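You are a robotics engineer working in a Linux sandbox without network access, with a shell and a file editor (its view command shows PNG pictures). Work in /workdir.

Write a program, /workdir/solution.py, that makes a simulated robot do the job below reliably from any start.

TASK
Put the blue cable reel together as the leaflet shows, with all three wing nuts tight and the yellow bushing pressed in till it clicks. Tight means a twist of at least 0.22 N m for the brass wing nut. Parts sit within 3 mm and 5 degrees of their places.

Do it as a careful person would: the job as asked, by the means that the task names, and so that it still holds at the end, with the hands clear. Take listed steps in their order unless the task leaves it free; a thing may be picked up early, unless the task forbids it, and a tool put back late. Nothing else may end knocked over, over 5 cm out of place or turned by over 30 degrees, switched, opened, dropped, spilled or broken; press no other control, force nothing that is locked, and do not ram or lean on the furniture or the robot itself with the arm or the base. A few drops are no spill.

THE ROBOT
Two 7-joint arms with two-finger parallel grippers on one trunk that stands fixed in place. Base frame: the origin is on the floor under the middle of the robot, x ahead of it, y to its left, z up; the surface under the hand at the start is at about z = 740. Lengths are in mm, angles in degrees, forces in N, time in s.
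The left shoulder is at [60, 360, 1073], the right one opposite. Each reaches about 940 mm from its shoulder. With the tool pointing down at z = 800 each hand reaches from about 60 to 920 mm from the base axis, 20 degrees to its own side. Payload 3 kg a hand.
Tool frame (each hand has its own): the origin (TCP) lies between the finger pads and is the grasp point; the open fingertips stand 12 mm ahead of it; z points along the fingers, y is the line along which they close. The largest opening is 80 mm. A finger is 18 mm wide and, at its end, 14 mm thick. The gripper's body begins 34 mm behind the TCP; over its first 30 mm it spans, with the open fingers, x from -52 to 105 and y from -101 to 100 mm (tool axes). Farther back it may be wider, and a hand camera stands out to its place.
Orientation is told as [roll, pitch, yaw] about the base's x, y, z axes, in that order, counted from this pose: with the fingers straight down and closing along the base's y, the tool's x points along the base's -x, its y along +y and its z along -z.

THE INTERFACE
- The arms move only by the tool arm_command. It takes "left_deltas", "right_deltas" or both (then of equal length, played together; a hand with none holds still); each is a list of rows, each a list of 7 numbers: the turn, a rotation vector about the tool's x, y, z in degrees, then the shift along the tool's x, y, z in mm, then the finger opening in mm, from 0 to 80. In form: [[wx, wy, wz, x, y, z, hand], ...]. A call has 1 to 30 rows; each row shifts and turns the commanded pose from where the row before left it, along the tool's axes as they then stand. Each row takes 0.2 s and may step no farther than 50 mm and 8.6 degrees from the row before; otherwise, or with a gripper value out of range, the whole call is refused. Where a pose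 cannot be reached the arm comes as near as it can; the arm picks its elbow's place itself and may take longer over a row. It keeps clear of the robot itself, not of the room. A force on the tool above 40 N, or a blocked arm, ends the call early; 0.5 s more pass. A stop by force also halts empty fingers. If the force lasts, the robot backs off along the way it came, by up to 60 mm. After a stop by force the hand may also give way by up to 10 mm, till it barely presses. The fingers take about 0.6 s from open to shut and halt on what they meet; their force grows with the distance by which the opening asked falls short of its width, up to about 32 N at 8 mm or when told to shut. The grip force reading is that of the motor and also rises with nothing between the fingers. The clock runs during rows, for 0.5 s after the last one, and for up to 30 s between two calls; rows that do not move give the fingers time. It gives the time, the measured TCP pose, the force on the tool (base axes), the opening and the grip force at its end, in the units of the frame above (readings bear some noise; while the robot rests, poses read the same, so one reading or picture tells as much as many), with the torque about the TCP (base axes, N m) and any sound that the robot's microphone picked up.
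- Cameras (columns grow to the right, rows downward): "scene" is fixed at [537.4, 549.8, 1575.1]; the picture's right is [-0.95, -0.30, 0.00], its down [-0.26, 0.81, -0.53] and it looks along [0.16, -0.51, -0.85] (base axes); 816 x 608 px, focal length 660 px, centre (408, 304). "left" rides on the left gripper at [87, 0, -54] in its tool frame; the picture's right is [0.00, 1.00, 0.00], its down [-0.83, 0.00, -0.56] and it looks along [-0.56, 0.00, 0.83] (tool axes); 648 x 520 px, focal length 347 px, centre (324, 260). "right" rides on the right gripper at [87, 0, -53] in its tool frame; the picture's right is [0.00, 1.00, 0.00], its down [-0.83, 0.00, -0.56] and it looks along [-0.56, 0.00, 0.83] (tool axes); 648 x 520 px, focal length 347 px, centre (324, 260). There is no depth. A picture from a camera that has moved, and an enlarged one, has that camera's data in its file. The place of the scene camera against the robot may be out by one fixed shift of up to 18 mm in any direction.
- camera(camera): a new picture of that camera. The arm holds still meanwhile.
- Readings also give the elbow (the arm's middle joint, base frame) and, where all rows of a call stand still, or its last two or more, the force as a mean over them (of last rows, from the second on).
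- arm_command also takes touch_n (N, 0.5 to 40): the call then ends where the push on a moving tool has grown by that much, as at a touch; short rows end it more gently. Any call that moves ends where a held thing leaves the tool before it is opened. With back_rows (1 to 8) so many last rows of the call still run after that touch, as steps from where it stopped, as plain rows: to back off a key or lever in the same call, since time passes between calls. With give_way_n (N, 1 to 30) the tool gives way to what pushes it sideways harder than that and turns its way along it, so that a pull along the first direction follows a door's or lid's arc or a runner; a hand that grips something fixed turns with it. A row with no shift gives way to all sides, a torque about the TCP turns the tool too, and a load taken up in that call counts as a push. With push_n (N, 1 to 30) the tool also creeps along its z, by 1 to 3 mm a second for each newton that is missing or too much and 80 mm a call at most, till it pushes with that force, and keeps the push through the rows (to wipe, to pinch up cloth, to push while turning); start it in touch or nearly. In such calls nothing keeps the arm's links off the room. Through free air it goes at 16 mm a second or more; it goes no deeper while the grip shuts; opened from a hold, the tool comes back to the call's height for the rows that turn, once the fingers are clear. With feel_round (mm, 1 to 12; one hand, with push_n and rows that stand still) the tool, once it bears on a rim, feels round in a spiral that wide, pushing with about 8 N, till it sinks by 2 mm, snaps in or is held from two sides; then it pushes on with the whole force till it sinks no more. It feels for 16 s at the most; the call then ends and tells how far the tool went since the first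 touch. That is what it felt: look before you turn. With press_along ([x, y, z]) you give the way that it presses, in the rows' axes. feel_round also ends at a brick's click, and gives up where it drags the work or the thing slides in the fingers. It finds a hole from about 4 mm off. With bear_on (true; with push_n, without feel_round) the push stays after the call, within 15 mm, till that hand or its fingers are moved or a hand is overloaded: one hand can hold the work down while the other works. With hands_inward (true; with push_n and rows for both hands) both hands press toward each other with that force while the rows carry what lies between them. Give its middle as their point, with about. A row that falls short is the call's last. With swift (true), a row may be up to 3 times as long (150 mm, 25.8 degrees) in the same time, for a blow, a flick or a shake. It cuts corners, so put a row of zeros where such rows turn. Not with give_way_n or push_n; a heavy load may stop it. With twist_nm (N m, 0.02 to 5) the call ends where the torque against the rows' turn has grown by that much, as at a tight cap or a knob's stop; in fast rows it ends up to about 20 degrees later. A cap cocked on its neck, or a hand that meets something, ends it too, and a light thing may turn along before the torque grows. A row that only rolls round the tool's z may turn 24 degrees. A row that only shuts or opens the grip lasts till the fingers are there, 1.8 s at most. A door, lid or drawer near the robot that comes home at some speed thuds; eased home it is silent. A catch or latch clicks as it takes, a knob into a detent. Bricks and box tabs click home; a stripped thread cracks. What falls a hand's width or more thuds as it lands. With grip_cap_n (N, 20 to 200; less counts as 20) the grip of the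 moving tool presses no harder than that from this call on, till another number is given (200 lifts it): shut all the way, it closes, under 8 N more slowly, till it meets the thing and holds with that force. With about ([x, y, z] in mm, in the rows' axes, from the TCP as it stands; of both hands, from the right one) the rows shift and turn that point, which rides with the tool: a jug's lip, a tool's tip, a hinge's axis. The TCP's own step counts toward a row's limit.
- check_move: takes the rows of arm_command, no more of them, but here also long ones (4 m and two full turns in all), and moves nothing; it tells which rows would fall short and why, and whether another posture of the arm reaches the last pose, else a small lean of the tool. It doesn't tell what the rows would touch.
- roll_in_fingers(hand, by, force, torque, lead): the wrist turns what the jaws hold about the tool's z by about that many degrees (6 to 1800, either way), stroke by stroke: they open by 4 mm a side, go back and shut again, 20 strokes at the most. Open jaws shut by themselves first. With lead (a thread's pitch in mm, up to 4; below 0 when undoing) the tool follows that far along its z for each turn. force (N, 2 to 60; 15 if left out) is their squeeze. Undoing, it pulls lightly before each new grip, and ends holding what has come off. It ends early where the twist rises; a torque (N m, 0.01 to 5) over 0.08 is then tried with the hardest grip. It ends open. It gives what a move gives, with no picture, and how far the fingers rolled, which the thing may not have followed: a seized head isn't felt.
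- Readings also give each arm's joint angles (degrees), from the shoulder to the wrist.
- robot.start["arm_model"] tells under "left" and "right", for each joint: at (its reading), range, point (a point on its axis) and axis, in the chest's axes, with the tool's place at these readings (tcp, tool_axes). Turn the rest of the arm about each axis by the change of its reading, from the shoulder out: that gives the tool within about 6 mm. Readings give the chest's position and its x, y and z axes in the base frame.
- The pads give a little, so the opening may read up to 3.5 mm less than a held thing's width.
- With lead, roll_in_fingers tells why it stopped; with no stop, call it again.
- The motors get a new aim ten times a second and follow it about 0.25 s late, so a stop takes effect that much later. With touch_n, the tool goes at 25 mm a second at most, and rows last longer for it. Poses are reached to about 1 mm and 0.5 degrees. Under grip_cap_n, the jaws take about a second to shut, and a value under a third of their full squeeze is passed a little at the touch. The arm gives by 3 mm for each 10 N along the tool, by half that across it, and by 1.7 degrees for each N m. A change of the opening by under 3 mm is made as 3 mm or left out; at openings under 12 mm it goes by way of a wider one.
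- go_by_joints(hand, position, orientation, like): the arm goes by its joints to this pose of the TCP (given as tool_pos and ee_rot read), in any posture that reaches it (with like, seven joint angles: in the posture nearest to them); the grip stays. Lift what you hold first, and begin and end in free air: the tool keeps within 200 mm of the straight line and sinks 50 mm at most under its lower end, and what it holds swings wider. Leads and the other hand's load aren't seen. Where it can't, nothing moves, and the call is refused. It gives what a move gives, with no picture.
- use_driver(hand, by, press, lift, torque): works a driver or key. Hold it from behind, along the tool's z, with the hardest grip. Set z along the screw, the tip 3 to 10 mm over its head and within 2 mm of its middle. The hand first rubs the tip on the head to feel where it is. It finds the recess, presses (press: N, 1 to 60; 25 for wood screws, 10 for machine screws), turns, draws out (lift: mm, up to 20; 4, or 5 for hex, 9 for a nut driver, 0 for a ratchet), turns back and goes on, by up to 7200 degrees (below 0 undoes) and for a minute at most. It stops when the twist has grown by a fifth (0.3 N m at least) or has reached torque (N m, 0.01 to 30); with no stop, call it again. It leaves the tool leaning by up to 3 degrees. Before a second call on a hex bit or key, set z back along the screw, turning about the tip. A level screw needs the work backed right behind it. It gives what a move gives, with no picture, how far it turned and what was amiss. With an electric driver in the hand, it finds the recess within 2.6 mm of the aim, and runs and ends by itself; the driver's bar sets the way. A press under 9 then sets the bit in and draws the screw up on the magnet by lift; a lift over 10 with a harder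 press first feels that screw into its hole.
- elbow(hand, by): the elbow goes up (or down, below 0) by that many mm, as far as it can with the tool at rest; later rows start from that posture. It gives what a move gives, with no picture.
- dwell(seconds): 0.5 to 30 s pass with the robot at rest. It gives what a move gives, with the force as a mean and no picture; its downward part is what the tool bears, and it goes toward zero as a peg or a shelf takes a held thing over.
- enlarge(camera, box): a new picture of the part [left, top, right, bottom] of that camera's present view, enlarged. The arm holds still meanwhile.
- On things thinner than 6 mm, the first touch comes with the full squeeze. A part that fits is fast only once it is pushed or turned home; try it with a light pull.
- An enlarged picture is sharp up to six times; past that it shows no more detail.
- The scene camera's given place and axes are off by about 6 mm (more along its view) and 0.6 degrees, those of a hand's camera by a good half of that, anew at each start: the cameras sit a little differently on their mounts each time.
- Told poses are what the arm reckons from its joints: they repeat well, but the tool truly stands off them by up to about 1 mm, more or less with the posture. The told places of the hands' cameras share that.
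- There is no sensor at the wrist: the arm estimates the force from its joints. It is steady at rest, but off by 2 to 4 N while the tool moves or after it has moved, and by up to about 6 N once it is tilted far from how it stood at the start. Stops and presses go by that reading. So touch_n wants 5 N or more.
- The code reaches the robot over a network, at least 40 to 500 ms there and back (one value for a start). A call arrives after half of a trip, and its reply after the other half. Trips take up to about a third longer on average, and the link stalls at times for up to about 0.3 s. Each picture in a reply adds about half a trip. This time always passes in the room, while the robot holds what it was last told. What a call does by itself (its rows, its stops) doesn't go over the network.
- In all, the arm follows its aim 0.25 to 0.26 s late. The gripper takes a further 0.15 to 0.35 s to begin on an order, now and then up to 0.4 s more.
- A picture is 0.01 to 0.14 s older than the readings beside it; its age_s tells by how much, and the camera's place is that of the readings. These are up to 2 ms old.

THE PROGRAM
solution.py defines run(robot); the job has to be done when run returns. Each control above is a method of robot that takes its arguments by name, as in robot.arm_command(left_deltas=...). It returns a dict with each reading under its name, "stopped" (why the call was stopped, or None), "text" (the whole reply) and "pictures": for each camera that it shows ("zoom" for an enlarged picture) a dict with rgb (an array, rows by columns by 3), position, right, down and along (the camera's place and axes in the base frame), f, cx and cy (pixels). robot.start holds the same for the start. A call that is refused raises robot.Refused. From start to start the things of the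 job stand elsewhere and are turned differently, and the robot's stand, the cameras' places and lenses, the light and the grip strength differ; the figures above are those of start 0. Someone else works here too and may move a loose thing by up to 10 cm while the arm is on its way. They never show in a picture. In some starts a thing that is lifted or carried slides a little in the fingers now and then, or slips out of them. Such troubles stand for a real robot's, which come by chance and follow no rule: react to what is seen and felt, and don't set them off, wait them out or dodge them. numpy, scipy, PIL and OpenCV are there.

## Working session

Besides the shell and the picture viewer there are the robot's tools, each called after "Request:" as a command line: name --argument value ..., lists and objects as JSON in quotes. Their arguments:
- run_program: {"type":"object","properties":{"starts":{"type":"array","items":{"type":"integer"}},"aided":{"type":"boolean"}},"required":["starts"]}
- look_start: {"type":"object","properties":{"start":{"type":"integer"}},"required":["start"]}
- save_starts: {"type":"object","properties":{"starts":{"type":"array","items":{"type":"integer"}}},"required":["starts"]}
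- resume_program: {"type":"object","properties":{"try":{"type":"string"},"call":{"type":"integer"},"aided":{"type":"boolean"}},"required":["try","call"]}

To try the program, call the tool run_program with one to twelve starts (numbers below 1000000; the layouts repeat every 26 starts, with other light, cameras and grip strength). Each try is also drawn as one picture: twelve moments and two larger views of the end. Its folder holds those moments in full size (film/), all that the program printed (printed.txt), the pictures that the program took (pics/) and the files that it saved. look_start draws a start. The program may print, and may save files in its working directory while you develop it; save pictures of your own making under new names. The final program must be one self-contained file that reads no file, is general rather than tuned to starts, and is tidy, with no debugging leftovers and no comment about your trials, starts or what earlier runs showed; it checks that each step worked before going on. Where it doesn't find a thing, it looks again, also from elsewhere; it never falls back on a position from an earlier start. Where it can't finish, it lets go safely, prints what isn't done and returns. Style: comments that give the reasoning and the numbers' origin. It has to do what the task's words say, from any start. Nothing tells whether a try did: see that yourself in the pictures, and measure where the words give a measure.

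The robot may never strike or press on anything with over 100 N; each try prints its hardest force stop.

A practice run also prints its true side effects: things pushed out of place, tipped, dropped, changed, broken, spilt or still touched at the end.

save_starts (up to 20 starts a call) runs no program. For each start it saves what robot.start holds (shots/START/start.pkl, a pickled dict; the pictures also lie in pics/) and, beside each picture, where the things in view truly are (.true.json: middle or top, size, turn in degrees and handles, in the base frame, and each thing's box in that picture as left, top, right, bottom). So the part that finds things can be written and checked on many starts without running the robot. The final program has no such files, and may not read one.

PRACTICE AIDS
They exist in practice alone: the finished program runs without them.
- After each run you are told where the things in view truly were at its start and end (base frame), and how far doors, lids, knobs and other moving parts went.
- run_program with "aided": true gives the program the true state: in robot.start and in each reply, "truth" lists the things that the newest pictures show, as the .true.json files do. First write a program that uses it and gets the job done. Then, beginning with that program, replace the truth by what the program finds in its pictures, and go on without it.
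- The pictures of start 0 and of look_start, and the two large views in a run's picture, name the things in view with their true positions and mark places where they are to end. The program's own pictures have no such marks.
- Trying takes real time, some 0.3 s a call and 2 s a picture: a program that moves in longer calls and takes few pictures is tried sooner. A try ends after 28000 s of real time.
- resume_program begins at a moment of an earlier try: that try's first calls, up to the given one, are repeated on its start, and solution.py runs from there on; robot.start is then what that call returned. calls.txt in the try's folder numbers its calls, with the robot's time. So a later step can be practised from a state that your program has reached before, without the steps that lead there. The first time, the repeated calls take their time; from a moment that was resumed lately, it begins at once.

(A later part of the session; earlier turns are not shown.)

```bash
cd /workdir && sed -n 400,770p src/e_job.py
```

```text
    def free_spots(self, arm, thing):
        """Places on this arm's side of the table with room all round, the best first."""
        outlines = [(apply(pose, cloud(part)[:2000])[:, :2], 130 if part is LowerFlange else 60) for part, pose in self.obstacles(thing)]

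        def cost(place):
            gaps = [norm(points - place[:2, 3], axis=1).min() - thing.part.radius - room for points, room in outlines]
            return apart(place, thing.pose) - 10 * min(*gaps, 0) + 10 * max(apart(place, arm.shoulder) - REACH + 40, 0)

        near = int(570 + max(thing.part.radius, thing.part.height / 3))
        return distinct(sorted((upright((x, y * arm.outward), TABLE) for x in range(near, 860, 15) for y in range(60, 480, 15)), key=cost), 70)[:3]

    def set_down(self, arm, pose):
        """Carries what is held to a pose on the table, lowers it by touch and lets go."""
        arm.carry(pose, self.obstacles(arm.thing))
        tool = pose @ inv(arm.held)
        arm.move(nudge(z=12) @ tool, step=10, touch_n=8)
        arm.move(nudge(z=-12) @ tool, step=3, touch_n=6)
        back = approach(arm.thing.part, arm.hold)
        arm.set_grip(arm.hold.opening)
        arm.go(arm.aim @ nudge(z=-back), step=10)

    def stand_free(self, thing):
        """Stands a thing that lies or is hemmed in where there is room, or gets it a step nearer to that."""
        part = thing.part
        for (angle, attitudes), side in itertools.product(rests(part), (thing.pose[1, 3], -thing.pose[1, 3])):
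            arm = self.arms[int(side < 0)]
            spots = self.free_spots(arm, thing)
            if part.height < 25 and self.seats(UpperFlange) and angle < 45:
                # Beside so low a part the hand can lean far enough only on the brink of the reel.
                spots += [nudge(*95 * unit(way * arm.outward)) @ upright(self.reel[:3, 3], TABLE + 111) for way in (60, 100, 140)]
            targets = [spot @ nudge(rz=yaw) @ attitude for spot in spots for yaw in around(12) for attitude in attitudes]
            hold, target = self.choose_hold(arm, thing, all_holds(part), targets)
            if hold:
                self.grip(self.arm_on(side), thing, hold)
                self.set_down(arm, target)
                return
        self.drag_free(thing)

    def drag_free(self, thing):
        """Slides a thing that leaves no room for the fingers, with their tips pressed on top of it."""
        obstacles = self.obstacles(thing)
        relief, points = Relief(obstacles), apply(thing.pose, cloud(thing.part))
        middle = points.mean(0)
        top = np.append(middle[:2], points[norm(points[:, :2] - middle[:2], axis=1) < 15, 2].max())
        arm = self.arm_on(middle[1])

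        def crowding(shifts):
            moved = points[:300] + shifts[:, None]
            return np.clip(relief.heights[relief.cells(moved)] - moved[..., 2], 0, 10).mean()

        def cost(way):
            """How much it runs into on the way, how much is round it at the end, and how far off it is then."""
            return (3 * crowding(np.linspace(0, way, 8)) + crowding(way + grid(30, 15) - 8 * UP) + norm(way) / 1000
                    + max(apart(nudge(*middle + way), arm.shoulder) - (REACH - 130), 0) / 50)

        # Leaning back, the hand reaches further.
        leans = np.outer((0, 25, 42), unit(heading(middle - arm.shoulder[:3, 3]) - 90))
        tools = [hand_pose(top + 9 * np.sin(np.radians(norm(lean))) * UP, yaw, lean) @ nudge(z=-FINGERTIP) for lean in leans for yaw in around(24)]
        tools = [tool for tool in sorted(tools, key=lambda tool: 10 * tilt(tool) + abs(arm.wrist(tool)))
                 if arm.stretch(tool) < 8 and is_clear(tool, 14, obstacles, 2) and is_clear(nudge(z=60) @ tool, 14, obstacles, 2)]
        ways = [length * unit(angle) for length in (35, 70, 110) for angle in around(16) if (middle + length * unit(angle))[0] > 590]
        for way, tool in itertools.product(sorted(ways, key=cost), tools):
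            if (all(is_clear(nudge(*way * part) @ tool, 14, obstacles, 2) for part in (0.33, 0.67, 1))
                    and arm.reaches(at_height(tool, tool[2, 3] + 100), tool, nudge(*way) @ tool)):
                arm.travel(nudge(z=12) @ tool, grip=14)
                arm.move(nudge(z=-8) @ tool, step=3, touch_n=5)
                arm.move(nudge(*way) @ arm.aim, step=6, push_n=6, press_along=(-arm.pose[2, :3]).tolist())
                arm.rise()
                thing.pose = nudge(*way) @ thing.pose
                return
        raise Stuck(f"no way to grip the {thing.part.name}")

    def take(self, side, thing, seats):
        """Picks a thing up so that it can go to one of the seats. Returns the arm and that seat."""
        for _ in range(6):
            arm = self.arm_on(side)
            hold, target = self.choose_hold(arm, thing, fitting_holds(thing.part), [self.reel @ seat for seat in seats])
            if hold:
                self.grip(arm, thing, hold)
                return arm, inv(self.reel) @ target
            self.stand_free(thing)
            self.find_again(thing)
        raise Stuck(f"no way to grip the {thing.part.name}")

    def recover(self, thing):
        """Frees the hand and finds the thing anew."""
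        for arm in self.arms:
            if arm.thing:
                foot = apply(thing.pose, cloud(thing.part))[:, 2].min()
                self.set_down(arm, nudge(*(self.free_spots(arm, thing)[0] - at_height(thing.pose, foot))[:3, 3]) @ thing.pose)
        self.find_again(thing)
        self.look_at_reel(self.arm_on(thing.pose[1, 3]))

    # ---- putting a part in its place

    @staticmethod
    def see_held(arm):
        """A picture, in which the held part is found: it can slide and swing between the pads."""
        view, part, tool = arm.look(), arm.thing.part, arm.pose
        if abs(arm.width - arm.hold.width) > 4:
            raise Astray(arm.thing)
        spin = 2 if part.symmetry else 0
        pose, share = fit(part, view, tool @ arm.held, (0.5, 0.3, 0.5, 0.3, 0.7, spin), frame=tool)
        seeds = [tool @ nudge(ry=swing) @ arm.held for swing in range(-16, 17, 2)]
        rough = search(part, view, seeds, grid(10, 1, tool[:3, [0, 2]].T))
        slid, slid_share = fit(part, view, rough, (3, 0.7, 3, 0.7, 3, spin), frame=tool)
        if max(share, slid_share) > 0.4:
            arm.thing.pose = slid if slid_share > share + 0.06 else pose
            arm.held = inv(tool) @ arm.thing.pose
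        return view

    def bring(self, arm, wait):
        """Carries the held part to a pose in the reel's frame and looks at both. Returns the picture."""
        for _ in range(3):
            if apart(arm.thing.pose, self.reel @ wait) > 25:
                arm.carry(self.reel @ wait, self.obstacles(arm.thing))
            arm.move(self.reel @ wait @ inv(arm.held), step=10, rest=2, touch_n=8)
            view = self.see_held(arm)
            # The upper flange hides the reel, which was looked at just before it was fetched.
            if arm.thing.part is UpperFlange or self.see_reel(view, close=True):
                return view
            self.look_at_reel(arm)
        raise Stuck("lost sight of the reel")

    def lower(self, arm, seat, entry, touch):
        """Lowers the held part by touch from entry mm over its seat. Returns how high it stays."""
        tool = self.reel @ seat @ inv(arm.held)
        for goal in (at_height(tool, max(arm.aim[2, 3], tool[2, 3] + entry + 6)), nudge(z=entry + 3) @ tool, nudge(z=-4) @ tool):
            if arm.move(goal, step=4, rest=1, touch_n=touch)["stopped"]:
                break
        return (arm.pose - tool)[2, 3]

    def insert(self, arm, seat, wait, entry, touch=6):
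        """Sets the held part in its seat. wait: where to look at both; entry: the height at which they meet."""
        for shift in [(0, 0), (0, 0), *1.3 * unit(around(4))[:, :2]]:
            self.bring(arm, seat @ wait)
            if abs(self.lower(arm, seat @ nudge(*shift), entry, touch)) < 2.5:
                return
            arm.go(nudge(z=wait[2, 3]) @ at_height(arm.aim, (self.reel @ seat @ inv(arm.held))[2, 3]), step=6)
        raise Astray(arm.thing)

    def let_go(self, arm, seat):
        """Opens just enough to keep off the neighbours."""
        self.loose.remove(arm.thing)
        self.fitted.append((arm.thing.part, seat))
        arm.set_grip(arm.width + 12)
        arm.go(nudge(z=22) @ arm.aim, step=8)

    # ---- the leaflet's steps

    def fit_tube(self):
        tube = self.things(Tube)[0]
        arm, seat = self.take(tube.pose[1, 3], tube, SEATS[Tube])
        # The spigot stands 13 mm proud of the tube's seat.
        self.insert(arm, seat, nudge(z=21), 13)
        self.let_go(arm, seat)
        self.check_reel(arm)

    def next_slot(self, also_taken=()):
        """A free slot beside the staves that are in, and the turn that makes it face the comb."""
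        taken = [*self.seats(Stave), *also_taken]
        free = [slot for slot in SEATS[Stave] if all(apart(slot, other) > 30 for other in taken)]
        beside = [slot for slot in free if any(apart(slot, other) < 80 for other in taken)] or free
        return min(((slot, wrap(60 * self.stave_side - heading((self.reel @ slot)[:3, 0]))) for slot in beside),
                   key=lambda item: abs(item[1] - 20 * self.stave_side * bool(also_taken)), default=(None, None))

    def fit_stave(self):
        """Each stave goes in beside the last, so the leaflet's three neighbours come first."""
        slot, _ = self.next_slot()
        stave = min(self.things(Stave), key=lambda thing: apart(thing.pose, self.reel) + 3 * tilt(thing.pose))
        arm, slot = self.take(self.stave_side, stave, [slot])
        # It comes in from outside, where its slanting sides leave room, 9 mm over the groove's floor.
        self.insert(arm, slot, nudge(x=20, z=17), 9)
        # By the stave, the reel is turned until the next slot faces the comb. After the last one, two
        # rods are turned to the side that has two wing nuts.
        turn = self.next_slot([slot])[1]
        if turn is None:
            side = np.sign(np.median([nut.pose[1, 3] for nut in self.things(Nut)]))
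            turn = wrap(-90 * side - heading(self.reel[:3, 0]), 120)
        shift = (self.best_place() - self.reel)[:3, 3]
        shift *= 15 / max(norm(shift), 15)
        moves = [nudge(*shift * part) @ about(self.reel[:3, 3], np.clip(turn, -75, 75) * part) for part in np.arange(1, 13) / 12]
        tool = arm.pose
        if arm.reaches(moves[-1] @ tool):
            arm.move(*[move @ tool for move in moves], touch_n=14)
            self.reel = upright((arm.pose @ inv(tool) @ self.reel)[:3, 3], TABLE, heading((arm.pose @ inv(tool) @ self.reel)[:3, 0]))
        self.let_go(arm, slot)
        self.check_reel(arm)

    def fit_upper_flange(self):
        flange = self.things(UpperFlange)[0]
        self.look_at_reel(self.arm_on(flange.pose[1, 3]))
        arm, seat = self.take(flange.pose[1, 3], flange, SEATS[UpperFlange])
        # The rods' tips meet its underside 19 mm before it seats.
        self.insert(arm, seat, nudge(z=32), 20, touch=8)
        self.let_go(arm, seat)
        self.check_reel(arm)

    def hold_reel(self, holder, rod):
        """Presses the reel down with shut fingers, leaning away from the hand that turns a nut."""
        centre = at_height(self.reel, TABLE + 111)[:3, 3]       # on the upper flange's plate
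        # At least 130 degrees round from the rod the two hands clear each other.
        angles = [angle for angle in around(36) if abs(wrap(angle - heading(rod - centre))) >= 130]
        for angle in sorted(angles, key=lambda angle: abs(wrap(angle - 95 * holder.outward))):
            tool = hand_pose(centre + 96 * unit(angle) + 14 * UP, angle + 180, 38 * unit(angle + 90))
            outside = nudge(*60 * unit(angle)) @ at_height(tool, 975)
            if holder.reaches(outside, tool):
                holder.travel(outside, grip=0)
                holder.go(nudge(z=12) @ tool, rest=1)
                if holder.move(nudge(z=-12) @ tool, step=3, touch_n=6)["stopped"]:
                    holder.move(rest=4, push_n=10, bear_on=True, press_along=(-holder.pose[2, :3]).tolist())
                    return outside
        raise Stuck("the other hand cannot hold the reel")

    def start_nut(self, arm, seat):
        """Sets the held nut on its rod, whose tip then reaches 5 mm into it, and gives it half a turn."""
        for _ in range(4):
            view = self.bring(arm, nudge(z=26) @ seat)
            goal = at_height(self.reel @ seat, TABLE)
            rod, share = locate(Rod, view, goal, 4, 0, [(Nut, arm.thing.pose)])
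            here = inv(self.reel) @ nudge(*(rod - goal)[:2, 3] * (share > SURE[Rod])) @ self.reel @ seat
            if self.lower(arm, here, 11, 5) > 9:
                arm.move(rest=3, push_n=4, feel_round=2)
            if 3 < (arm.thing.pose - self.reel @ seat)[2, 3] < 9:
                # A light push lets the thread catch.
                arm.move(*[about(arm.thing.pose[:3, 3], -angle) @ arm.aim for angle in range(30, 181, 30)], push_n=3)
                return
            arm.go(nudge(z=20) @ arm.aim, step=6)
        raise Astray(arm.thing)

    def screw_down(self, arm, holder, rod, first):
        """Turns a started nut clockwise, in strokes from the yaw first, until it is tight. Returns its yaw.

        The thread has a pitch of 1 mm and takes some twelve half turns. Past the seat the twist grows
        by 0.003 N m a degree.
        """
        def over(turned, lift=0.0):
            # The fingertips follow the hub down, and stay 5 mm over the flange.
            return hand_pose((*rod[:2], TABLE + max(133.5 - 0.5 * stroke, 130) + lift), first - turned)

        def wind_back(turned, to, lift=0.0):
            # Lifted 18 mm, the fingertips pass over the wings.
            arm.move(over(turned, lift), over(turned, 18), over(to, 18), over(to, 6), over(to, lift), turn=22)
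            if (arm.pose - over(to, lift))[2, 3] > 3.5:
                raise Stuck("the fingers land on a wing nut")

        # While the nut runs free, the fingers stand astride its hub and push the wings, which lag 36
        # degrees behind. At the seat the wings start to press the jaws apart.
        stroke, turned = 0, 180
        arm.set_grip(22)
        arm.go(over(turned), grip=18)
        while arm.squeeze < 2.5 and stroke < 12:
            stroke += 1
            wind_back(turned - 20, 0)
            # Near the seat the strokes are cut short, or the whole reel would turn along.
            for turned in range(210 if stroke < 10 else 60, 211, 30):
                arm.move(over(turned), turn=22)
                if arm.squeeze >= 2.5:
                    break

        # The rest is done with the reel held and the jaws shut on the wings, just over the hub: first
        # 90 degrees (0.27 N m), then on until the twist reads 0.45 N m, as that reading errs by up to 0.2.
        turned, to_go = turned - 38, 90
        arm.set_grip(24)
        arm.go(over(turned, 2.5))
        outside = self.hold_reel(holder, rod)
        tight = False
        for _ in range(20 - stroke):
            arm.set_grip(0)
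            goal, twist = (min(turned + to_go, 210), 0.8) if to_go > 0 else (210, 0.45)
            if arm.width > 2:
                tight = arm.move(over(goal, 2.5), turn=6, twist_nm=twist)["stopped"]
            if tight or arm.width <= 2:
                break
            arm.set_grip(24)
            turned, to_go = goal, to_go - (goal - turned)
            if turned > 190:
                turned -= 180
                wind_back(goal, turned, 2.5)
        arm.set_grip(24)
        arm.rise()
        holder.go(nudge(z=15) @ holder.aim, outside)
        return yaw_and_lean(arm.pose)[0] if tight else None

    def fit_nut(self):
        seat = min(self.free_seats(Nut), key=lambda seat: (self.reel @ seat)[1, 3])
        nut = min(self.things(Nut), key=lambda thing: thing.pose[1, 3])
        side = (self.reel @ seat - self.reel)[1, 3]
        self.look_at_reel(self.arm_on(side))
        # Over these strokes the camera stays on the side away from the other hand.
        first = 95 - 90 * np.sign(side)
        arm, seat = self.take(side, nut, [seat @ nudge(rz=first + 6 + flip - heading(self.reel[:3, 0])) for flip in (0, 180)])
        if abs(wrap(yaw_and_lean(self.reel @ seat @ arm.hold.pose)[0] - first)) > 90:
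            seat = seat @ nudge(rz=180)
        self.start_nut(arm, seat)
        wings = self.screw_down(arm, self.arms[arm is self.left], nut.pose[:3, 3], first)
        if wings is None:
            raise Astray(nut)
        self.loose.remove(nut)
        self.fitted.append((Nut, seat @ nudge(rz=wings - first)))

    def fit_bushing(self):
        bushing = self.things(Bushing)[0]
        self.look_at_reel(self.arm_on(bushing.pose[1, 3]))
        arm, seat = self.take(bushing.pose[1, 3], bushing, SEATS[Bushing])
        # Set in the collar it rests 1 mm over its seat, with its cap 12 mm over its foot.
        self.insert(arm, nudge(z=1) @ seat, nudge(z=22), 11)
        arm.set_grip(arm.width + 12)
        # Opened by 22 mm, the fingertips bear on the cap on both sides of its bore.
        tool = hand_pose(apply(self.reel @ seat, (Bushing.height + FINGERTIP) * UP), yaw_and_lean(arm.pose)[0])
        # The arm was measured to give by 0.65 mm a newton. Short steps add 4 N each, up to the robot's
        # own stop at 40 N; long ones overrun that stop by up to 12 N, for the stiffest fit of 45 N.
        for step in (2.5, 8, 8):
            arm.go(nudge(z=10) @ tool, step=6)
            arm.set_grip(22)
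            reply = arm.move(nudge(z=-6) @ tool, step=2, touch_n=6)
            if abs(arm.pose - tool)[2, 3] > 4:
                arm.rise()
                raise Astray(bushing)
            for _ in range(int(40 / step)):
                if not clicked(reply):
                    reply = arm.press(step)
                    if reply["stopped"]:
                        break
            if clicked(reply):
                self.loose.remove(bushing)
                self.fitted.append((Bushing, seat))
                arm.rise()
                return
        raise Stuck("the bushing does not click")

    def remaining(self):
        """The parts still to be fitted, in the leaflet's order, each with its step."""
        order = ((Tube, 1, self.fit_tube), (Stave, 6, self.fit_stave), (UpperFlange, 1, self.fit_upper_flange),
                 (Nut, 3, self.fit_nut), (Bushing, 1, self.fit_bushing))
        return [(part, step) for part, count, step in order for _ in range(count - len(self.seats(part)))]

    def assemble(self):
        self.survey()
        self.draw_reel_near()
        self.calibrate_cameras()
        astray = None
        for _ in range(30):     # twelve parts, and room for mishaps
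            try:
                if astray:
                    self.recover(astray)
                    astray = None
                if not self.remaining():
                    return
                self.remaining()[0][1]()
            except Astray as mishap:
                astray = mishap.thing
        raise Stuck("too many mishaps")


def run(robot):
    job = Assembly(robot)
    try:
        job.assemble()
        print("The reel is together.")
    except Stuck as reason:
        print(f"Stopped: {reason}. Not fitted: {', '.join(part.name for part, _ in job.remaining())}.")
    for arm in job.arms:
        arm.park()
```

```bash
cd /workdir && ls runs/033_start4 runs/033_start4/film; grep -vE "^ *all|check" runs/033_start4/log.txt | cut -c1-200 | sed -n 1,140p
```

```text
runs/033_start4:
calls.txt
film
film.png
log.pkl
log.txt
pics
printed.txt
solution.py

runs/033_start4/film:
00_380s.png
01_400s.png
02_423s.png
03_471s.png
04_496s.png
05_527s.png
06_555s.png
07_585s.png
08_616s.png
09_685s.png
10_723s.png
11_747s.png
    HOLD right wing nut cost 0 w14 lean 0 -> 0 [ 624.7 -305.5  740. ] y70.7 t0.0
3 r grip<experiment [ 624.4 -305.6  929.9] y70.7 l0.2 f [-1.5  2.1  2.4] m-0.02 w 29.9 g 0.2 q7 -46 t383 r2 
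4 r grip<experiment [ 625.1 -306.4  787.6] y70.6 l0.2 f [1.4 3.7 2.7] m0.01 w 29.9 g 0.0 q7 -35 t384 r3 
    fit locate<grip wing nut [5] 0.36 [ 623.9 -305.4  740. ] y78.4 t0.0 ERR [1.9 2.6 0.5] y9.4 truetilt 0 
    fit locate<grip wing nut [5] 0.70 [ 621.4 -306.8  740. ] y69.6 t0.0 ERR [-0.6  1.2  0.5] y0.6 truetilt 0 
6 r grip<experiment [ 621.6 -305.8  776.9] y69.6 l0.2 f [0.5 2.4 0.9] m-0.05 w 29.9 g 0.1 q7 -33 t386 r5 
7 r grip<experiment [ 621.6 -306.6  755.4] y69.6 l0.2 f [-0.8  2.4  3.6] m-0.04 w 29.9 g 0.1 q7 -32 t387 r6 
8 r grip<experiment [ 621.6 -306.3  755.8] y69.7 l0.2 f [0.  2.3 3. ] m0.01 w 13.6 g 43.2 q7 -33 t389 r7 
9 r grip<experiment [ 621.7 -306.6  762.1] y69.7 l0.2 f [-0.8  1.6  0.6] m0.03 w 13.6 g 42.6 q7 -32 t390 r8 
10 r carry<experiment [ 646.3 -309.4  801.3] y-179.8 l49.9 f [ 2.5 -0.6  2.1] m-0.36 w 13.6 g 43.1 q7 -119 t396 r15 
11 r experiment<run [ 646.7 -310.2  794.6] y-179.8 l49.9 f [ 2.8 -2.   1.9] m-0.20 w 13.6 g 43.7 q7 -119 t397 r16 
12 r experiment<run [ 680.8 -330.4  795.4] y-179.8 l49.9 f [0.6 0.4 0.5] m-0.14 w 37.7 g 0.1 q7 -123 t399 r17 
13 r look_round<find_again [ 680.8 -331.2  975.3] y-179.7 l49.7 f [ 3.9 -1.2  0.4] m-0.26 w 37.7 g 0.0 q7 -135 t400 r18 
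14 r look_round<find_again [ 617.9 -294.3  974.5] y-40.5 l0.4 f [1.5 2.4 2.6] m-0.06 w 80.0 g 0.1 q7 51 t407 r22 
15 r look_round<find_again [ 618.2 -294.3  969.7] y-40.4 l0.3 f [1.6 0.7 2.9] m-0.13 w 80.0 g 0.1 q7 52 t408 r23 
17 r look_round<find_again [ 614.9 -361.1  970. ] y35.0 l0.3 f [0.5 2.2 0. ] m-0.14 w 80.0 g 0.1 q7 -29 t411 r25 
19 r look_round<find_again [ 678.4 -381.9  969.7] y109.7 l0.3 f [-1.6  2.1  3.4] m-0.10 w 80.0 g 0.1 q7 -98 t414 r27 
21 r look_round<find_again [ 715.2 -325.2  969.9] y-174.8 l0.2 f [-0.1  0.8  1. ] m-0.10 w 80.0 g 0.1 q7 -162 t417 r30 
    FOUND wing nut [ 659.4 -306.3  751.5] y-163.4 t57.5 z2 -0.54 xup 0.01 ERR [-1.   1.4  0.4] y0.6 truetilt 119
    HOLD right wing nut cost 225 w33 lean 18 -> 85 [ 687.1 -107.4  856.4] y150.0 t20.0
25 r grip<stand_free [ 652.5 -283.1  930. ] y106.7 l17.4 f [2.5 0.  1.9] m-0.10 w 49.9 g 0.1 q7 -69 t426 r42 
26 r grip<stand_free [ 652.5 -282.8  782.9] y106.7 l17.3 f [ 0.9 -0.3  2. ] m-0.10 w 49.9 g 0.1 q7 -56 t427 r43 
    fit grip<stand_free wing nut [27] 0.63 [ 659.3 -306.3  751.5] y-163.6 t57.5 ERR [-1.   1.4  0.4] y0.4 truetilt 119 inhand [ 2.3 -7.7  5.1] [ 0.  -0.  -0.2]
28 r grip<stand_free [ 653.6 -286.1  772.9] y106.7 l17.3 f [1.4 1.6 1.9] m-0.22 w 49.9 g 0.1 q7 -56 t428 r44 
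29 r grip<stand_free [ 655.1 -290.3  757.1] y106.7 l17.3 f [1.1 1.4 3.4] m0.01 w 49.9 g 0.0 q7 -55 t430 r45 
30 r grip<stand_free [ 655.1 -290.7  757.5] y106.3 l17.3 f [ 1.6 -0.6  1.8] m0.03 w 8.7 g 43.1 q7 -55 t432 r47 
31 r grip<stand_free [ 655.1 -290.7  757.5] y106.3 l17.3 f [ 1.6 -0.6  1.7] m0.03 w 49.9 g 0.0 q7 -55 t434 r49 
32 r grip<stand_free [ 653.8 -285.8  771.7] y106.3 l17.3 f [ 2.5 -1.6  3.3] m-0.16 w 49.9 g 0.1 q7 -55 t435 r50 
ASTRAY
33 r look_round<find_again [ 653.4 -286.5  929.4] y106.3 l17.3 f [0.9 0.7 0.5] m-0.25 w 49.9 g 0.0 q7 -69 t436 r50 
34 r look_round<find_again [ 616.9 -270.5  971.1] y-40.1 l0.0 f [ 0.4  2.2 -0.3] m-0.16 w 80.0 g 0.1 q7 53 t441 r53 
36 r look_round<find_again [ 614.3 -338.   970.7] y35.1 l0.2 f [1.2 0.5 1.2] m-0.05 w 80.0 g 0.1 q7 -27 t444 r56 
38 r look_round<find_again [ 678.9 -357.5  970. ] y109.8 l0.2 f [-2.2  0.2  0.3] m-0.14 w 80.0 g 0.0 q7 -98 t447 r58 
40 r look_round<find_again [ 714.  -301.8  969.9] y-175.0 l0.3 f [0.1 0.  1.5] m-0.01 w 80.0 g 0.0 q7 -162 t450 r61 
    FOUND wing nut [ 653.6 -314.8  749.3] y35.3 t85.0 z2 -0.09 xup 0.37 ERR [-1.6  1.1  1.5] y0.3 truetilt 90
42 r look_at_reel<recover [664.7 -10.7 974.8] y-0.1 l0.0 f [1.4 1.9 1.1] m-0.06 w 80.0 g 0.2 q7 37 t458 r68 
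    fit locate<see_reel upper flange [43] 0.81 [705.3 -10.9 835.7] y32.0 t0.0 ERR [-1.7  0.1  0.2] y-0.0 truetilt 0 
== STATE 43 recover
45 r drag_free<stand_free [ 650.5 -309.5  930. ] y44.8 l0.2 f [1.5 2.6 2.6] m-0.19 w 14.5 g 0.0 q7 -33 t467 r80 
46 r drag_free<stand_free [ 651.  -309.2  780.4] y44.8 l0.1 f [-0.4  2.7  2.5] m-0.05 w 14.5 g 0.1 q7 -26 t469 r81 
47 r drag_free<stand_free [ 650.9 -309.2  766.7] y44.8 l0.1 f [1.2 3.  1.6] m-0.03 w 14.5 g 0.1 q7 -26 t471 r82 stopped in row 7 (right hand): touch; the commanded pose now lies on the row's line, as 
48 r drag_free<stand_free [ 685.7 -309.6  761.4] y44.9 l0.1 f [-0.8  1.6  3. ] m-0.10 w 14.5 g 0.1 q7 -27 t473 r84 
49 r drag_free<stand_free [ 685.5 -309.5  929.6] y44.8 l0.1 f [ 0.5  0.5 -0.3] m-0.13 w 14.5 g 0.1 q7 -32 t474 r86 
50 r look_round<find_again [ 646.7 -278.6  970.8] y-39.8 l0.1 f [1.8 2.2 1.4] m-0.29 w 80.0 g 0.0 q7 50 t477 r87 
52 r look_round<find_again [ 643.  -346.7  970.2] y35.1 l0.1 f [0.4 3.2 0.3] m-0.12 w 80.0 g 0.1 q7 -30 t480 r90 
54 r look_round<find_again [ 707.5 -366.6  969.6] y109.9 l0.1 f [-0.9  1.6  2.3] m-0.17 w 80.0 g 0.0 q7 -102 t483 r93 
56 r look_round<find_again [ 743.2 -309.3  969.6] y-174.8 l0.3 f [0.5 0.4 0.9] m-0.05 w 80.0 g 0.1 q7 -167 t486 r96 
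    FOUND wing nut [ 660.  -315.   751.8] y22.4 t57.2 z2 -0.54 xup -0.03 ERR [-1.2  1.3  0.7] y0.4 truetilt 119
    HOLD right wing nut cost 225 w33 lean 18 -> 85 [ 687.2 -107.2  856.5] y-30.0 t20.0
60 r grip<stand_free [ 651.9 -292.4  929.3] y112.6 l17.9 f [1.3 0.2 1.7] m-0.21 w 49.9 g 0.1 q7 -78 t494 r105 
61 r grip<stand_free [ 651.4 -293.1  782.1] y112.7 l17.9 f [1.  0.3 1.8] m-0.04 w 49.9 g 0.0 q7 -65 t496 r106 
    fit grip<stand_free wing nut [62] 0.59 [ 660.5 -314.9  751.8] y22.1 t57.2 ERR [-0.6  1.4  0.7] y0.1 truetilt 119 inhand [ 3.7 -7.2  5.1] [ 0.   0.  -0.3]
63 r grip<stand_free [ 653.2 -295.2  770.9] y112.6 l17.9 f [1.9 0.6 3.4] m-0.16 w 49.9 g 0.1 q7 -65 t497 r108 
64 r grip<stand_free [ 655.1 -300.2  757.7] y112.0 l17.9 f [1.1 1.9 2.7] m-0.23 w 49.9 g 0.0 q7 -64 t498 r109 
65 r grip<stand_free [ 655.1 -300.1  757.1] y112.0 l17.9 f [0.5 2.1 1.8] m0.00 w 0.0 g 30.8 q7 -64 t500 r110 
66 r grip<stand_free [ 655.2 -300.2  757.2] y112.0 l17.9 f [0.6 2.1 1.8] m-0.02 w 49.6 g 0.2 q7 -64 t502 r111 
67 r grip<stand_free [ 653.5 -296.5  770.2] y112.1 l17.8 f [ 0.9  0.7 -0.6] m-0.14 w 49.6 g 0.0 q7 -64 t503 r112 
ASTRAY
68 r look_round<find_again [ 653.2 -296.2  929.7] y112.1 l17.8 f [ 1.7 -0.2  0.8] m-0.10 w 49.6 g 0.0 q7 -78 t504 r113 
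69 r look_round<find_again [ 618.5 -279.2  970.4] y-40.0 l0.1 f [2.8 2.8 1.3] m-0.20 w 79.5 g 0.1 q7 50 t509 r115 
71 r look_round<find_again [ 615.2 -346.3  970.4] y35.0 l0.1 f [0.4 1.8 0.9] m-0.07 w 79.5 g 0.1 q7 -31 t512 r118 
73 r look_round<find_again [ 679.9 -366.7  970.7] y110.3 l0.0 f [-0.7  1.9  1.9] m0.12 w 79.5 g 0.0 q7 -104 t515 r120 
75 r look_round<find_again [ 715.4 -310.   969.9] y-175.1 l0.3 f [-1.   0.   0.6] m0.01 w 79.5 g 0.0 q7 -169 t518 r123 
    FOUND wing nut [ 662.3 -318.   752.1] y-158.4 t56.2 z2 -0.56 xup 0.03 ERR [-0.8  1.2  0.9] y-0.4 truetilt 119
77 r look_at_reel<recover [665.1 -10.2 973.5] y0.1 l0.2 f [1.9 1.1 0.2] m-0.15 w 79.5 g 0.0 q7 32 t526 r130 
    fit locate<see_reel upper flange [78] 0.90 [705.6 -10.8 835.7] y32.1 t0.0 ERR [-1.4  0.2  0.2] y0.1 truetilt 0 
== STATE 78 recover
    HOLD right wing nut cost 250 w33 lean 19 -> 85 [ 687.5 -107.1  856.4] y150.0 t20.0
81 r grip<stand_free [ 655.4 -299.5  930.7] y111.9 l19.1 f [ 1.7  1.1 -0.2] m-0.15 w 49.6 g 0.0 q7 -80 t533 r137 
82 r grip<stand_free [ 656.3 -298.3  785.7] y111.9 l19.2 f [1.5 1.4 1.4] m-0.01 w 49.6 g 0.0 q7 -69 t535 r138 
    fit grip<stand_free wing nut [83] 0.55 [ 662.4 -318.4  752.1] y-158.3 t56.3 ERR [-0.7  0.9  0.8] y-0.3 truetilt 119 inhand [ 3.2 -7.6  5.3] [ 0.  -0.   0.1]
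84 r grip<stand_free [ 657.6 -302.2  773.8] y111.9 l19.1 f [0.8 1.6 1.9] m-0.16 w 49.6 g 0.2 q7 -68 t536 r139 
85 r grip<stand_free [ 658.5 -307.4  758.8] y111.9 l18.6 f [ 2.3 -0.1  2. ] m-0.17 w 49.6 g 0.0 q7 -68 t537 r140 
86 r grip<stand_free [ 658.2 -307.4  758.8] y111.9 l18.7 f [ 1.3  1.2 -0.4] m-0.14 w 0.0 g 33.3 q7 -68 t539 r142 stops so far: 1, the hardest at 40 N stopped in row 1 (right hand): the force on the to
87 r grip<stand_free [ 658.1 -307.4  759.4] y111.9 l18.6 f [ 1.4  0.2 -0.4] m-0.15 w 49.9 g 0.1 q7 -68 t541 r143 stops so far: 1, the hardest at 40 N
88 r grip<stand_free [ 657.  -303.2  774.7] y111.9 l18.7 f [ 1.1 -0.9  0.5] m-0.26 w 49.9 g 0.1 q7 -69 t542 r144 stops so far: 1, the hardest at 40 N
ASTRAY
89 r look_round<find_again [ 656.6 -303.3  930.8] y111.9 l18.6 f [2.  1.5 2.1] m-0.07 w 49.9 g 0.1 q7 -81 t543 r144 stops so far: 1, the hardest at 40 N
90 r look_round<find_again [ 620.3 -282.3  970.1] y-40.0 l0.2 f [-0.7  0.8  0.7] m-0.03 w 80.0 g 0.1 q7 48 t548 r147 stops so far: 1, the hardest at 40 N
92 r look_round<find_again [ 617.5 -349.7  969.8] y35.1 l0.1 f [2.4 3.1 2.6] m-0.13 w 80.0 g 0.1 q7 -33 t551 r150 stops so far: 1, the hardest at 40 N
94 r look_round<find_again [ 681.6 -370.4  969.9] y110.0 l0.1 f [0.4 0.1 0.3] m-0.12 w 80.0 g 0.0 q7 -108 t554 r152 stops so far: 1, the hardest at 40 N
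96 r look_round<find_again [ 717.  -312.6  969.9] y-175.0 l0.2 f [-0.4 -1.6  2.7] m-0.04 w 80.0 g 0.1 q7 -173 t557 r154 stops so far: 1, the hardest at 40 N
    FOUND wing nut [ 659.6 -327.3  751.8] y-146.6 t56.9 z2 -0.55 xup 0.02 ERR [-0.9  1.3  0.6] y-0.6 truetilt 119
98 r look_at_reel<recover [665.3 -11.4 975.1] y-0.2 l0.0 f [1.3 3.1 2.5] m-0.12 w 80.0 g 0.0 q7 30 t566 r162 stops so far: 1, the hardest at 40 N
    fit locate<see_reel upper flange [99] 0.97 [705.7 -10.4 835.5] y32.2 t0.0 ERR [-1.3  0.6 -0. ] y0.2 truetilt 0 
== STATE 99 recover
== STATE 99 stood
    HOLD right bushing cost 0 w39 lean 0 -> 0 [ 597.4 -175.8  740. ] y0.0 t0.0
102 r grip<experiment [ 597.7 -176.5  930.3] y60.2 l0.2 f [-1.5  2.2  0.8] m-0.13 w 63.8 g 0.1 q7 -39 t569 r165 stops so far: 1, the hardest at 40 N
103 r grip<experiment [ 597.9 -175.6  792.9] y60.1 l0.0 f [0.1 0.3 1.9] m0.07 w 63.8 g 0.1 q7 -36 t570 r166 stops so far: 1, the hardest at 40 N
    fit locate<grip bushing [104] 0.82 [ 593.6 -175.7  739.9] y-0.0 t0.0 ERR [-0.4  1.3 -0.1] y0.0 truetilt 0 
105 r grip<experiment [ 593.5 -175.3  780.5] y60.1 l0.0 f [2.7 1.2 4.2] m-0.02 w 63.8 g 0.1 q7 -36 t572 r167 stops so far: 1, the hardest at 40 N
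106 r grip<experiment [ 593.6 -175.1  766.1] y60.1 l0.0 f [0.9 1.8 2.4] m-0.07 w 63.8 g 0.0 q7 -36 t573 r168 stops so far: 1, the hardest at 40 N
107 r grip<experiment [ 593.6 -175.1  766.2] y60.1 l0.0 f [1.  2.  2.5] m-0.07 w 40.3 g 43.0 q7 -36 t575 r170 stops so far: 1, the hardest at 40 N
108 r grip<experiment [ 593.8 -175.3  771.8] y60.1 l0.0 f [ 0.9  1.3 -0.8] m-0.20 w 40.3 g 42.8 q7 -36 t576 r171 stops so far: 1, the hardest at 40 N
109 r carry<experiment [ 688.3 -272.4  817.8] y59.8 l57.9 f [-1.2  3.6 -0.3] m-0.48 w 40.3 g 42.5 q7 -97 t581 r177 stops so far: 1, the hardest at 40 N
110 r experiment<run [ 688.2 -272.3  794.4] y59.9 l57.9 f [0.  2.5 1.5] m-0.13 w 40.3 g 42.7 q7 -98 t582 r178 stops so far: 1, the hardest at 40 N
111 r experiment<run [ 719.4 -296.8  794.6] y60.4 l57.9 f [-0.9  5.1 -0.1] m-0.33 w 64.4 g 0.0 q7 -95 t583 r179 stops so far: 1, the hardest at 40 N
112 r look_round<find_again [ 719.4 -297.8  987.2] y60.1 l57.9 f [-0.4  1.9  1.2] m-0.33 w 64.4 g 0.1 q7 -85 t585 r180 stops so far: 1, the hardest at 40 N
113 r look_round<find_again [ 658.3 -224.3  987.2] y-40.3 l0.2 f [-0.3  2.4  1.2] m-0.09 w 80.0 g 0.0 q7 56 t589 r183 stops so far: 1, the hardest at 40 N
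114 r look_round<find_again [ 657.4 -224.9  969.1] y-40.2 l0.2 f [2.3 0.6 3.2] m-0.01 w 80.0 g 0.1 q7 56 t590 r183 stops so far: 1, the hardest at 40 N
116 r look_round<find_again [ 654.6 -292.2  969.6] y35.2 l0.1 f [1.  1.8 2. ] m-0.11 w 80.0 g 0.0 q7 -23 t593 r185 stops so far: 1, the hardest at 40 N
118 r look_round<find_again [ 719.2 -311.3  970. ] y110.0 l0.1 f [-0.2  1.5  0.8] m-0.09 w 80.0 g 0.1 q7 -96 t596 r188 stops so far: 1, the hardest at 40 N
120 r look_round<find_again [ 754.5 -254.7  970.2] y-174.9 l0.1 f [ 3.6 -1.4  1.8] m-0.14 w 80.0 g 0.0 q7 -161 t599 r190 stops so far: 1, the hardest at 40 N
    FOUND bushing [ 689.8 -260.9  757.6] y64.5 t77.3 z2 0.22 xup 0.98 ERR [-0.8  0.4  2.1] y0.0 truetilt 74
    HOLD right bushing cost 103 w39 lean 24 -> 53 [632.9 -71.5 853.9] y180.0 t0.0
124 r grip<stand_free [ 675.1 -293.1  935.6] y64.5 l24.3 f [0.6 2.9 0.6] m-0.07 w 64.1 g 0.1 q7 -76 t613 r207 stops so far: 1, the hardest at 40 N
125 r grip<stand_free [ 674.9 -292.6  804.4] y64.5 l24.3 f [-1.2  3.8  1.6] m-0.21 w 64.1 g 0.1 q7 -78 t615 r208 stops so far: 1, the hardest at 40 N
    fit grip<stand_free bushing [126] 0.59 [ 689.2 -262.3  757.4] y64.5 t77.3 ERR [-1.4 -0.9  1.8] y0.0 truetilt 74 inhand [ 4.   8.3 -2.6] [ 0.  0. -0.]
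127 r grip<stand_free [ 675.8 -289.5  795. ] y64.6 l24.3 f [0.4 1.8 0.2] m-0.11 w 64.1 g 0.0 q7 -78 t616 r210 stops so far: 1, the hardest at 40 N
128 r grip<stand_free [ 682.3 -276.2  761.2] y64.5 l24.6 f [1.2 4.1 1.6] m-0.21 w 64.1 g 0.0 q7 -78 t618 r211 stops so far: 1, the hardest at 40 N
129 r grip<stand_free [ 682.3 -276.3  761.3] y64.5 l24.6 f [1.2 4.  1.6] m-0.19 w 38.9 g 42.9 q7 -78 t620 r213 stops so far: 1, the hardest at 40 N
130 r grip<stand_free [ 682.6 -276.5  767.2] y64.4 l24.6 f [1.3 3.  0.4] m-0.14 w 38.9 g 43.2 q7 -78 t621 r214 stops so far: 1, the hardest at 40 N
132 r carry<set_down [633.1 -71.  871.6] y179.5 l52.8 f [ 1.4  2.  -2.2] m-0.42 w 38.9 g 42.8 q7 -49 t631 r228 stops so far: 1, the hardest at 40 Nt: 631.5 stops so far: 1, the hardest at 40 N
133 r set_down<stand_free [632.3 -71.  882.1] y-179.9 l52.8 f [ 1.8  1.1 -1.4] m-0.42 w 38.9 g 43.0 q7 -50 t632 r229 stops so far: 1, the hardest at 40 N
134 r set_down<stand_free [632.6 -71.7 870.1] y-179.9 l52.7 f [2.2 1.  1.2] m-0.42 w 38.9 g 43.1 q7 -49 t634 r233 stops so far: 1, the hardest at 40 N stopped in row 6 (right hand): touch; the command
135 r set_down<stand_free [632.6 -71.7 870.1] y-179.9 l52.8 f [2.3 1.1 0.9] m-0.41 w 63.8 g 0.1 q7 -49 t636 r237 stops so far: 1, the hardest at 40 N
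136 r set_down<stand_free [604.1 -71.7 891.5] y-179.9 l52.8 f [ 2.9  1.8 -2.6] m-0.52 w 63.8 g 0.1 q7 -48 t637 r238 stops so far: 1, the hardest at 40 N
137 r look_round<find_again [604.8 -71.5 979. ] y-179.9 l52.6 f [ 2.7 -0.5 -2.3] m-0.26 w 63.8 g 0.0 q7 -59 t638 r238 stops so far: 1, the hardest at 40 N
138 r look_round<find_again [590.1 -35.7 979.4] y-40.3 l0.3 f [ 0.  -0.4 -0.5] m-0.04 w 79.8 g 0.0 q7 82 t645 r242 stops so far: 1, the hardest at 40 N
139 r look_round<find_again [590.1 -36.  969.8] y-40.2 l0.3 f [2.3 2.  2.2] m-0.04 w 79.8 g 0.0 q7 82 t646 r242 stops so far: 1, the hardest at 40 N
141 r look_round<find_again [ 588.4 -103.3  969.8] y35.0 l0.3 f [-0.4  2.9  2.2] m-0.16 w 79.8 g 0.0 q7 4 t649 r245 stops so far: 1, the hardest at 40 N
143 r look_round<find_again [ 651.8 -123.1  969.9] y109.9 l0.3 f [0.1 2.  0. ] m-0.27 w 79.8 g 0.1 q7 -66 t652 r247 stops so far: 1, the hardest at 40 N
145 r look_round<find_again [687.2 -66.9 969.1] y-174.9 l0.0 f [0.7 3.2 0.7] m-0.12 w 79.8 g 0.0 q7 -134 t655 r249 stops so far: 1, the hardest at 40 N
    FOUND bushing [633.2 -70.7 851. ] y23.7 t0.0 z2 1.00 xup 0.00 ERR [-0.8  1.3  0. ] y0.0 truetilt 0
== STATE 146 stood
147 r park<arm_on [ 479.9 -400.4 1001.5] y-0.3 l0.2 f [-0.4  1.9  1.7] m-0.22 w 79.8 g 0.1 q7 15 t664 r256 stops so far: 1, the hardest at 40 N
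    HOLD left wing nut cost 0 w14 lean 0 -> 0 [644.4 213.5 740. ] y60.0 t0.0
150 l grip<experiment [644.3 213.7 928.5] y-120.0 l0.1 f [-0.4 -0.9  0. ] m0.07 w 30.4 g 0.0 q7 -108 t668 r259 stops so far: 1, the hardest at 40 N
151 l grip<experiment [644.  213.7 788.3] y-119.9 l0.2 f [0.1 1.1 0.6] m0.04 w 30.4 g 0.1 q7 -111 t670 r260 stops so far: 1, the hardest at 40 N
    fit locate<grip wing nut [152] 0.36 [644.2 215.  740. ] y56.6 t0.0 ERR [-0.8 -3.   0.5] y-3.4 truetilt 0 
    fit locate<grip wing nut [152] 0.74 [645.4 217.6 740. ] y59.2 t0.0 ERR [ 0.4 -0.4  0.5] y-0.8 truetilt 0 
153 l grip<experiment [645.9 218.  776.2] y-120.7 l0.1 f [0.4 1.4 1.9] m0.05 w 30.4 g 0.1 q7 -112 t671 r261 stops so far: 1, the hardest at 40 N
154 l grip<experiment [645.5 218.4 755.7] y-120.7 l0.1 f [-0.1 -0.2  1. ] m0.10 w 30.4 g 0.1 q7 -112 t673 r262 stops so far: 1, the hardest at 40 N
155 l grip<experiment [645.5 218.4 755.7] y-120.7 l0.1 f [-0.1 -0.3  1.2] m0.09 w 13.6 g 43.0 q7 -112 t674 r263 stops so far: 1, the hardest at 40 N
156 l grip<experiment [645.7 218.2 761.5] y-120.7 l0.1 f [ 1.3 -0.3  0.8] m-0.03 w 13.6 g 42.9 q7 -112 t675 r264 stops so far: 1, the hardest at 40 N
157 l carry<experiment [632.9 194.4 817.4] y-179.8 l59.7 f [-2.   1.1  2.4] m-0.46 w 13.6 g 42.9 q7 -130 t681 r276 heard: thud, thud stops so far: 1, the hardest at 40 N
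158 l experiment<run [633.5 195.7 807.7] y-179.0 l59.9 f [-2.1  2.3  2. ] m-0.42 w 13.6 g 43.0 q7 -129 t682 r278 heard: thud stops so far: 1, the hardest at 40 N
159 l experiment<run [600.3 172.3 808.4] y-178.8 l59.5 f [-0.5  4.8  2.8] m-0.35 w 37.7 g 0.1 q7 -126 t683 r283 stops so far: 1, the hardest at 40 N
160 l look_round<find_again [601.4 170.9 989. ] y-179.0 l60.1 f [-0.3  1.  -0.2] m-0.42 w 37.7 g 0.1 q7 -135 t685 r286 stops so far: 1, the hardest at 40 N
```

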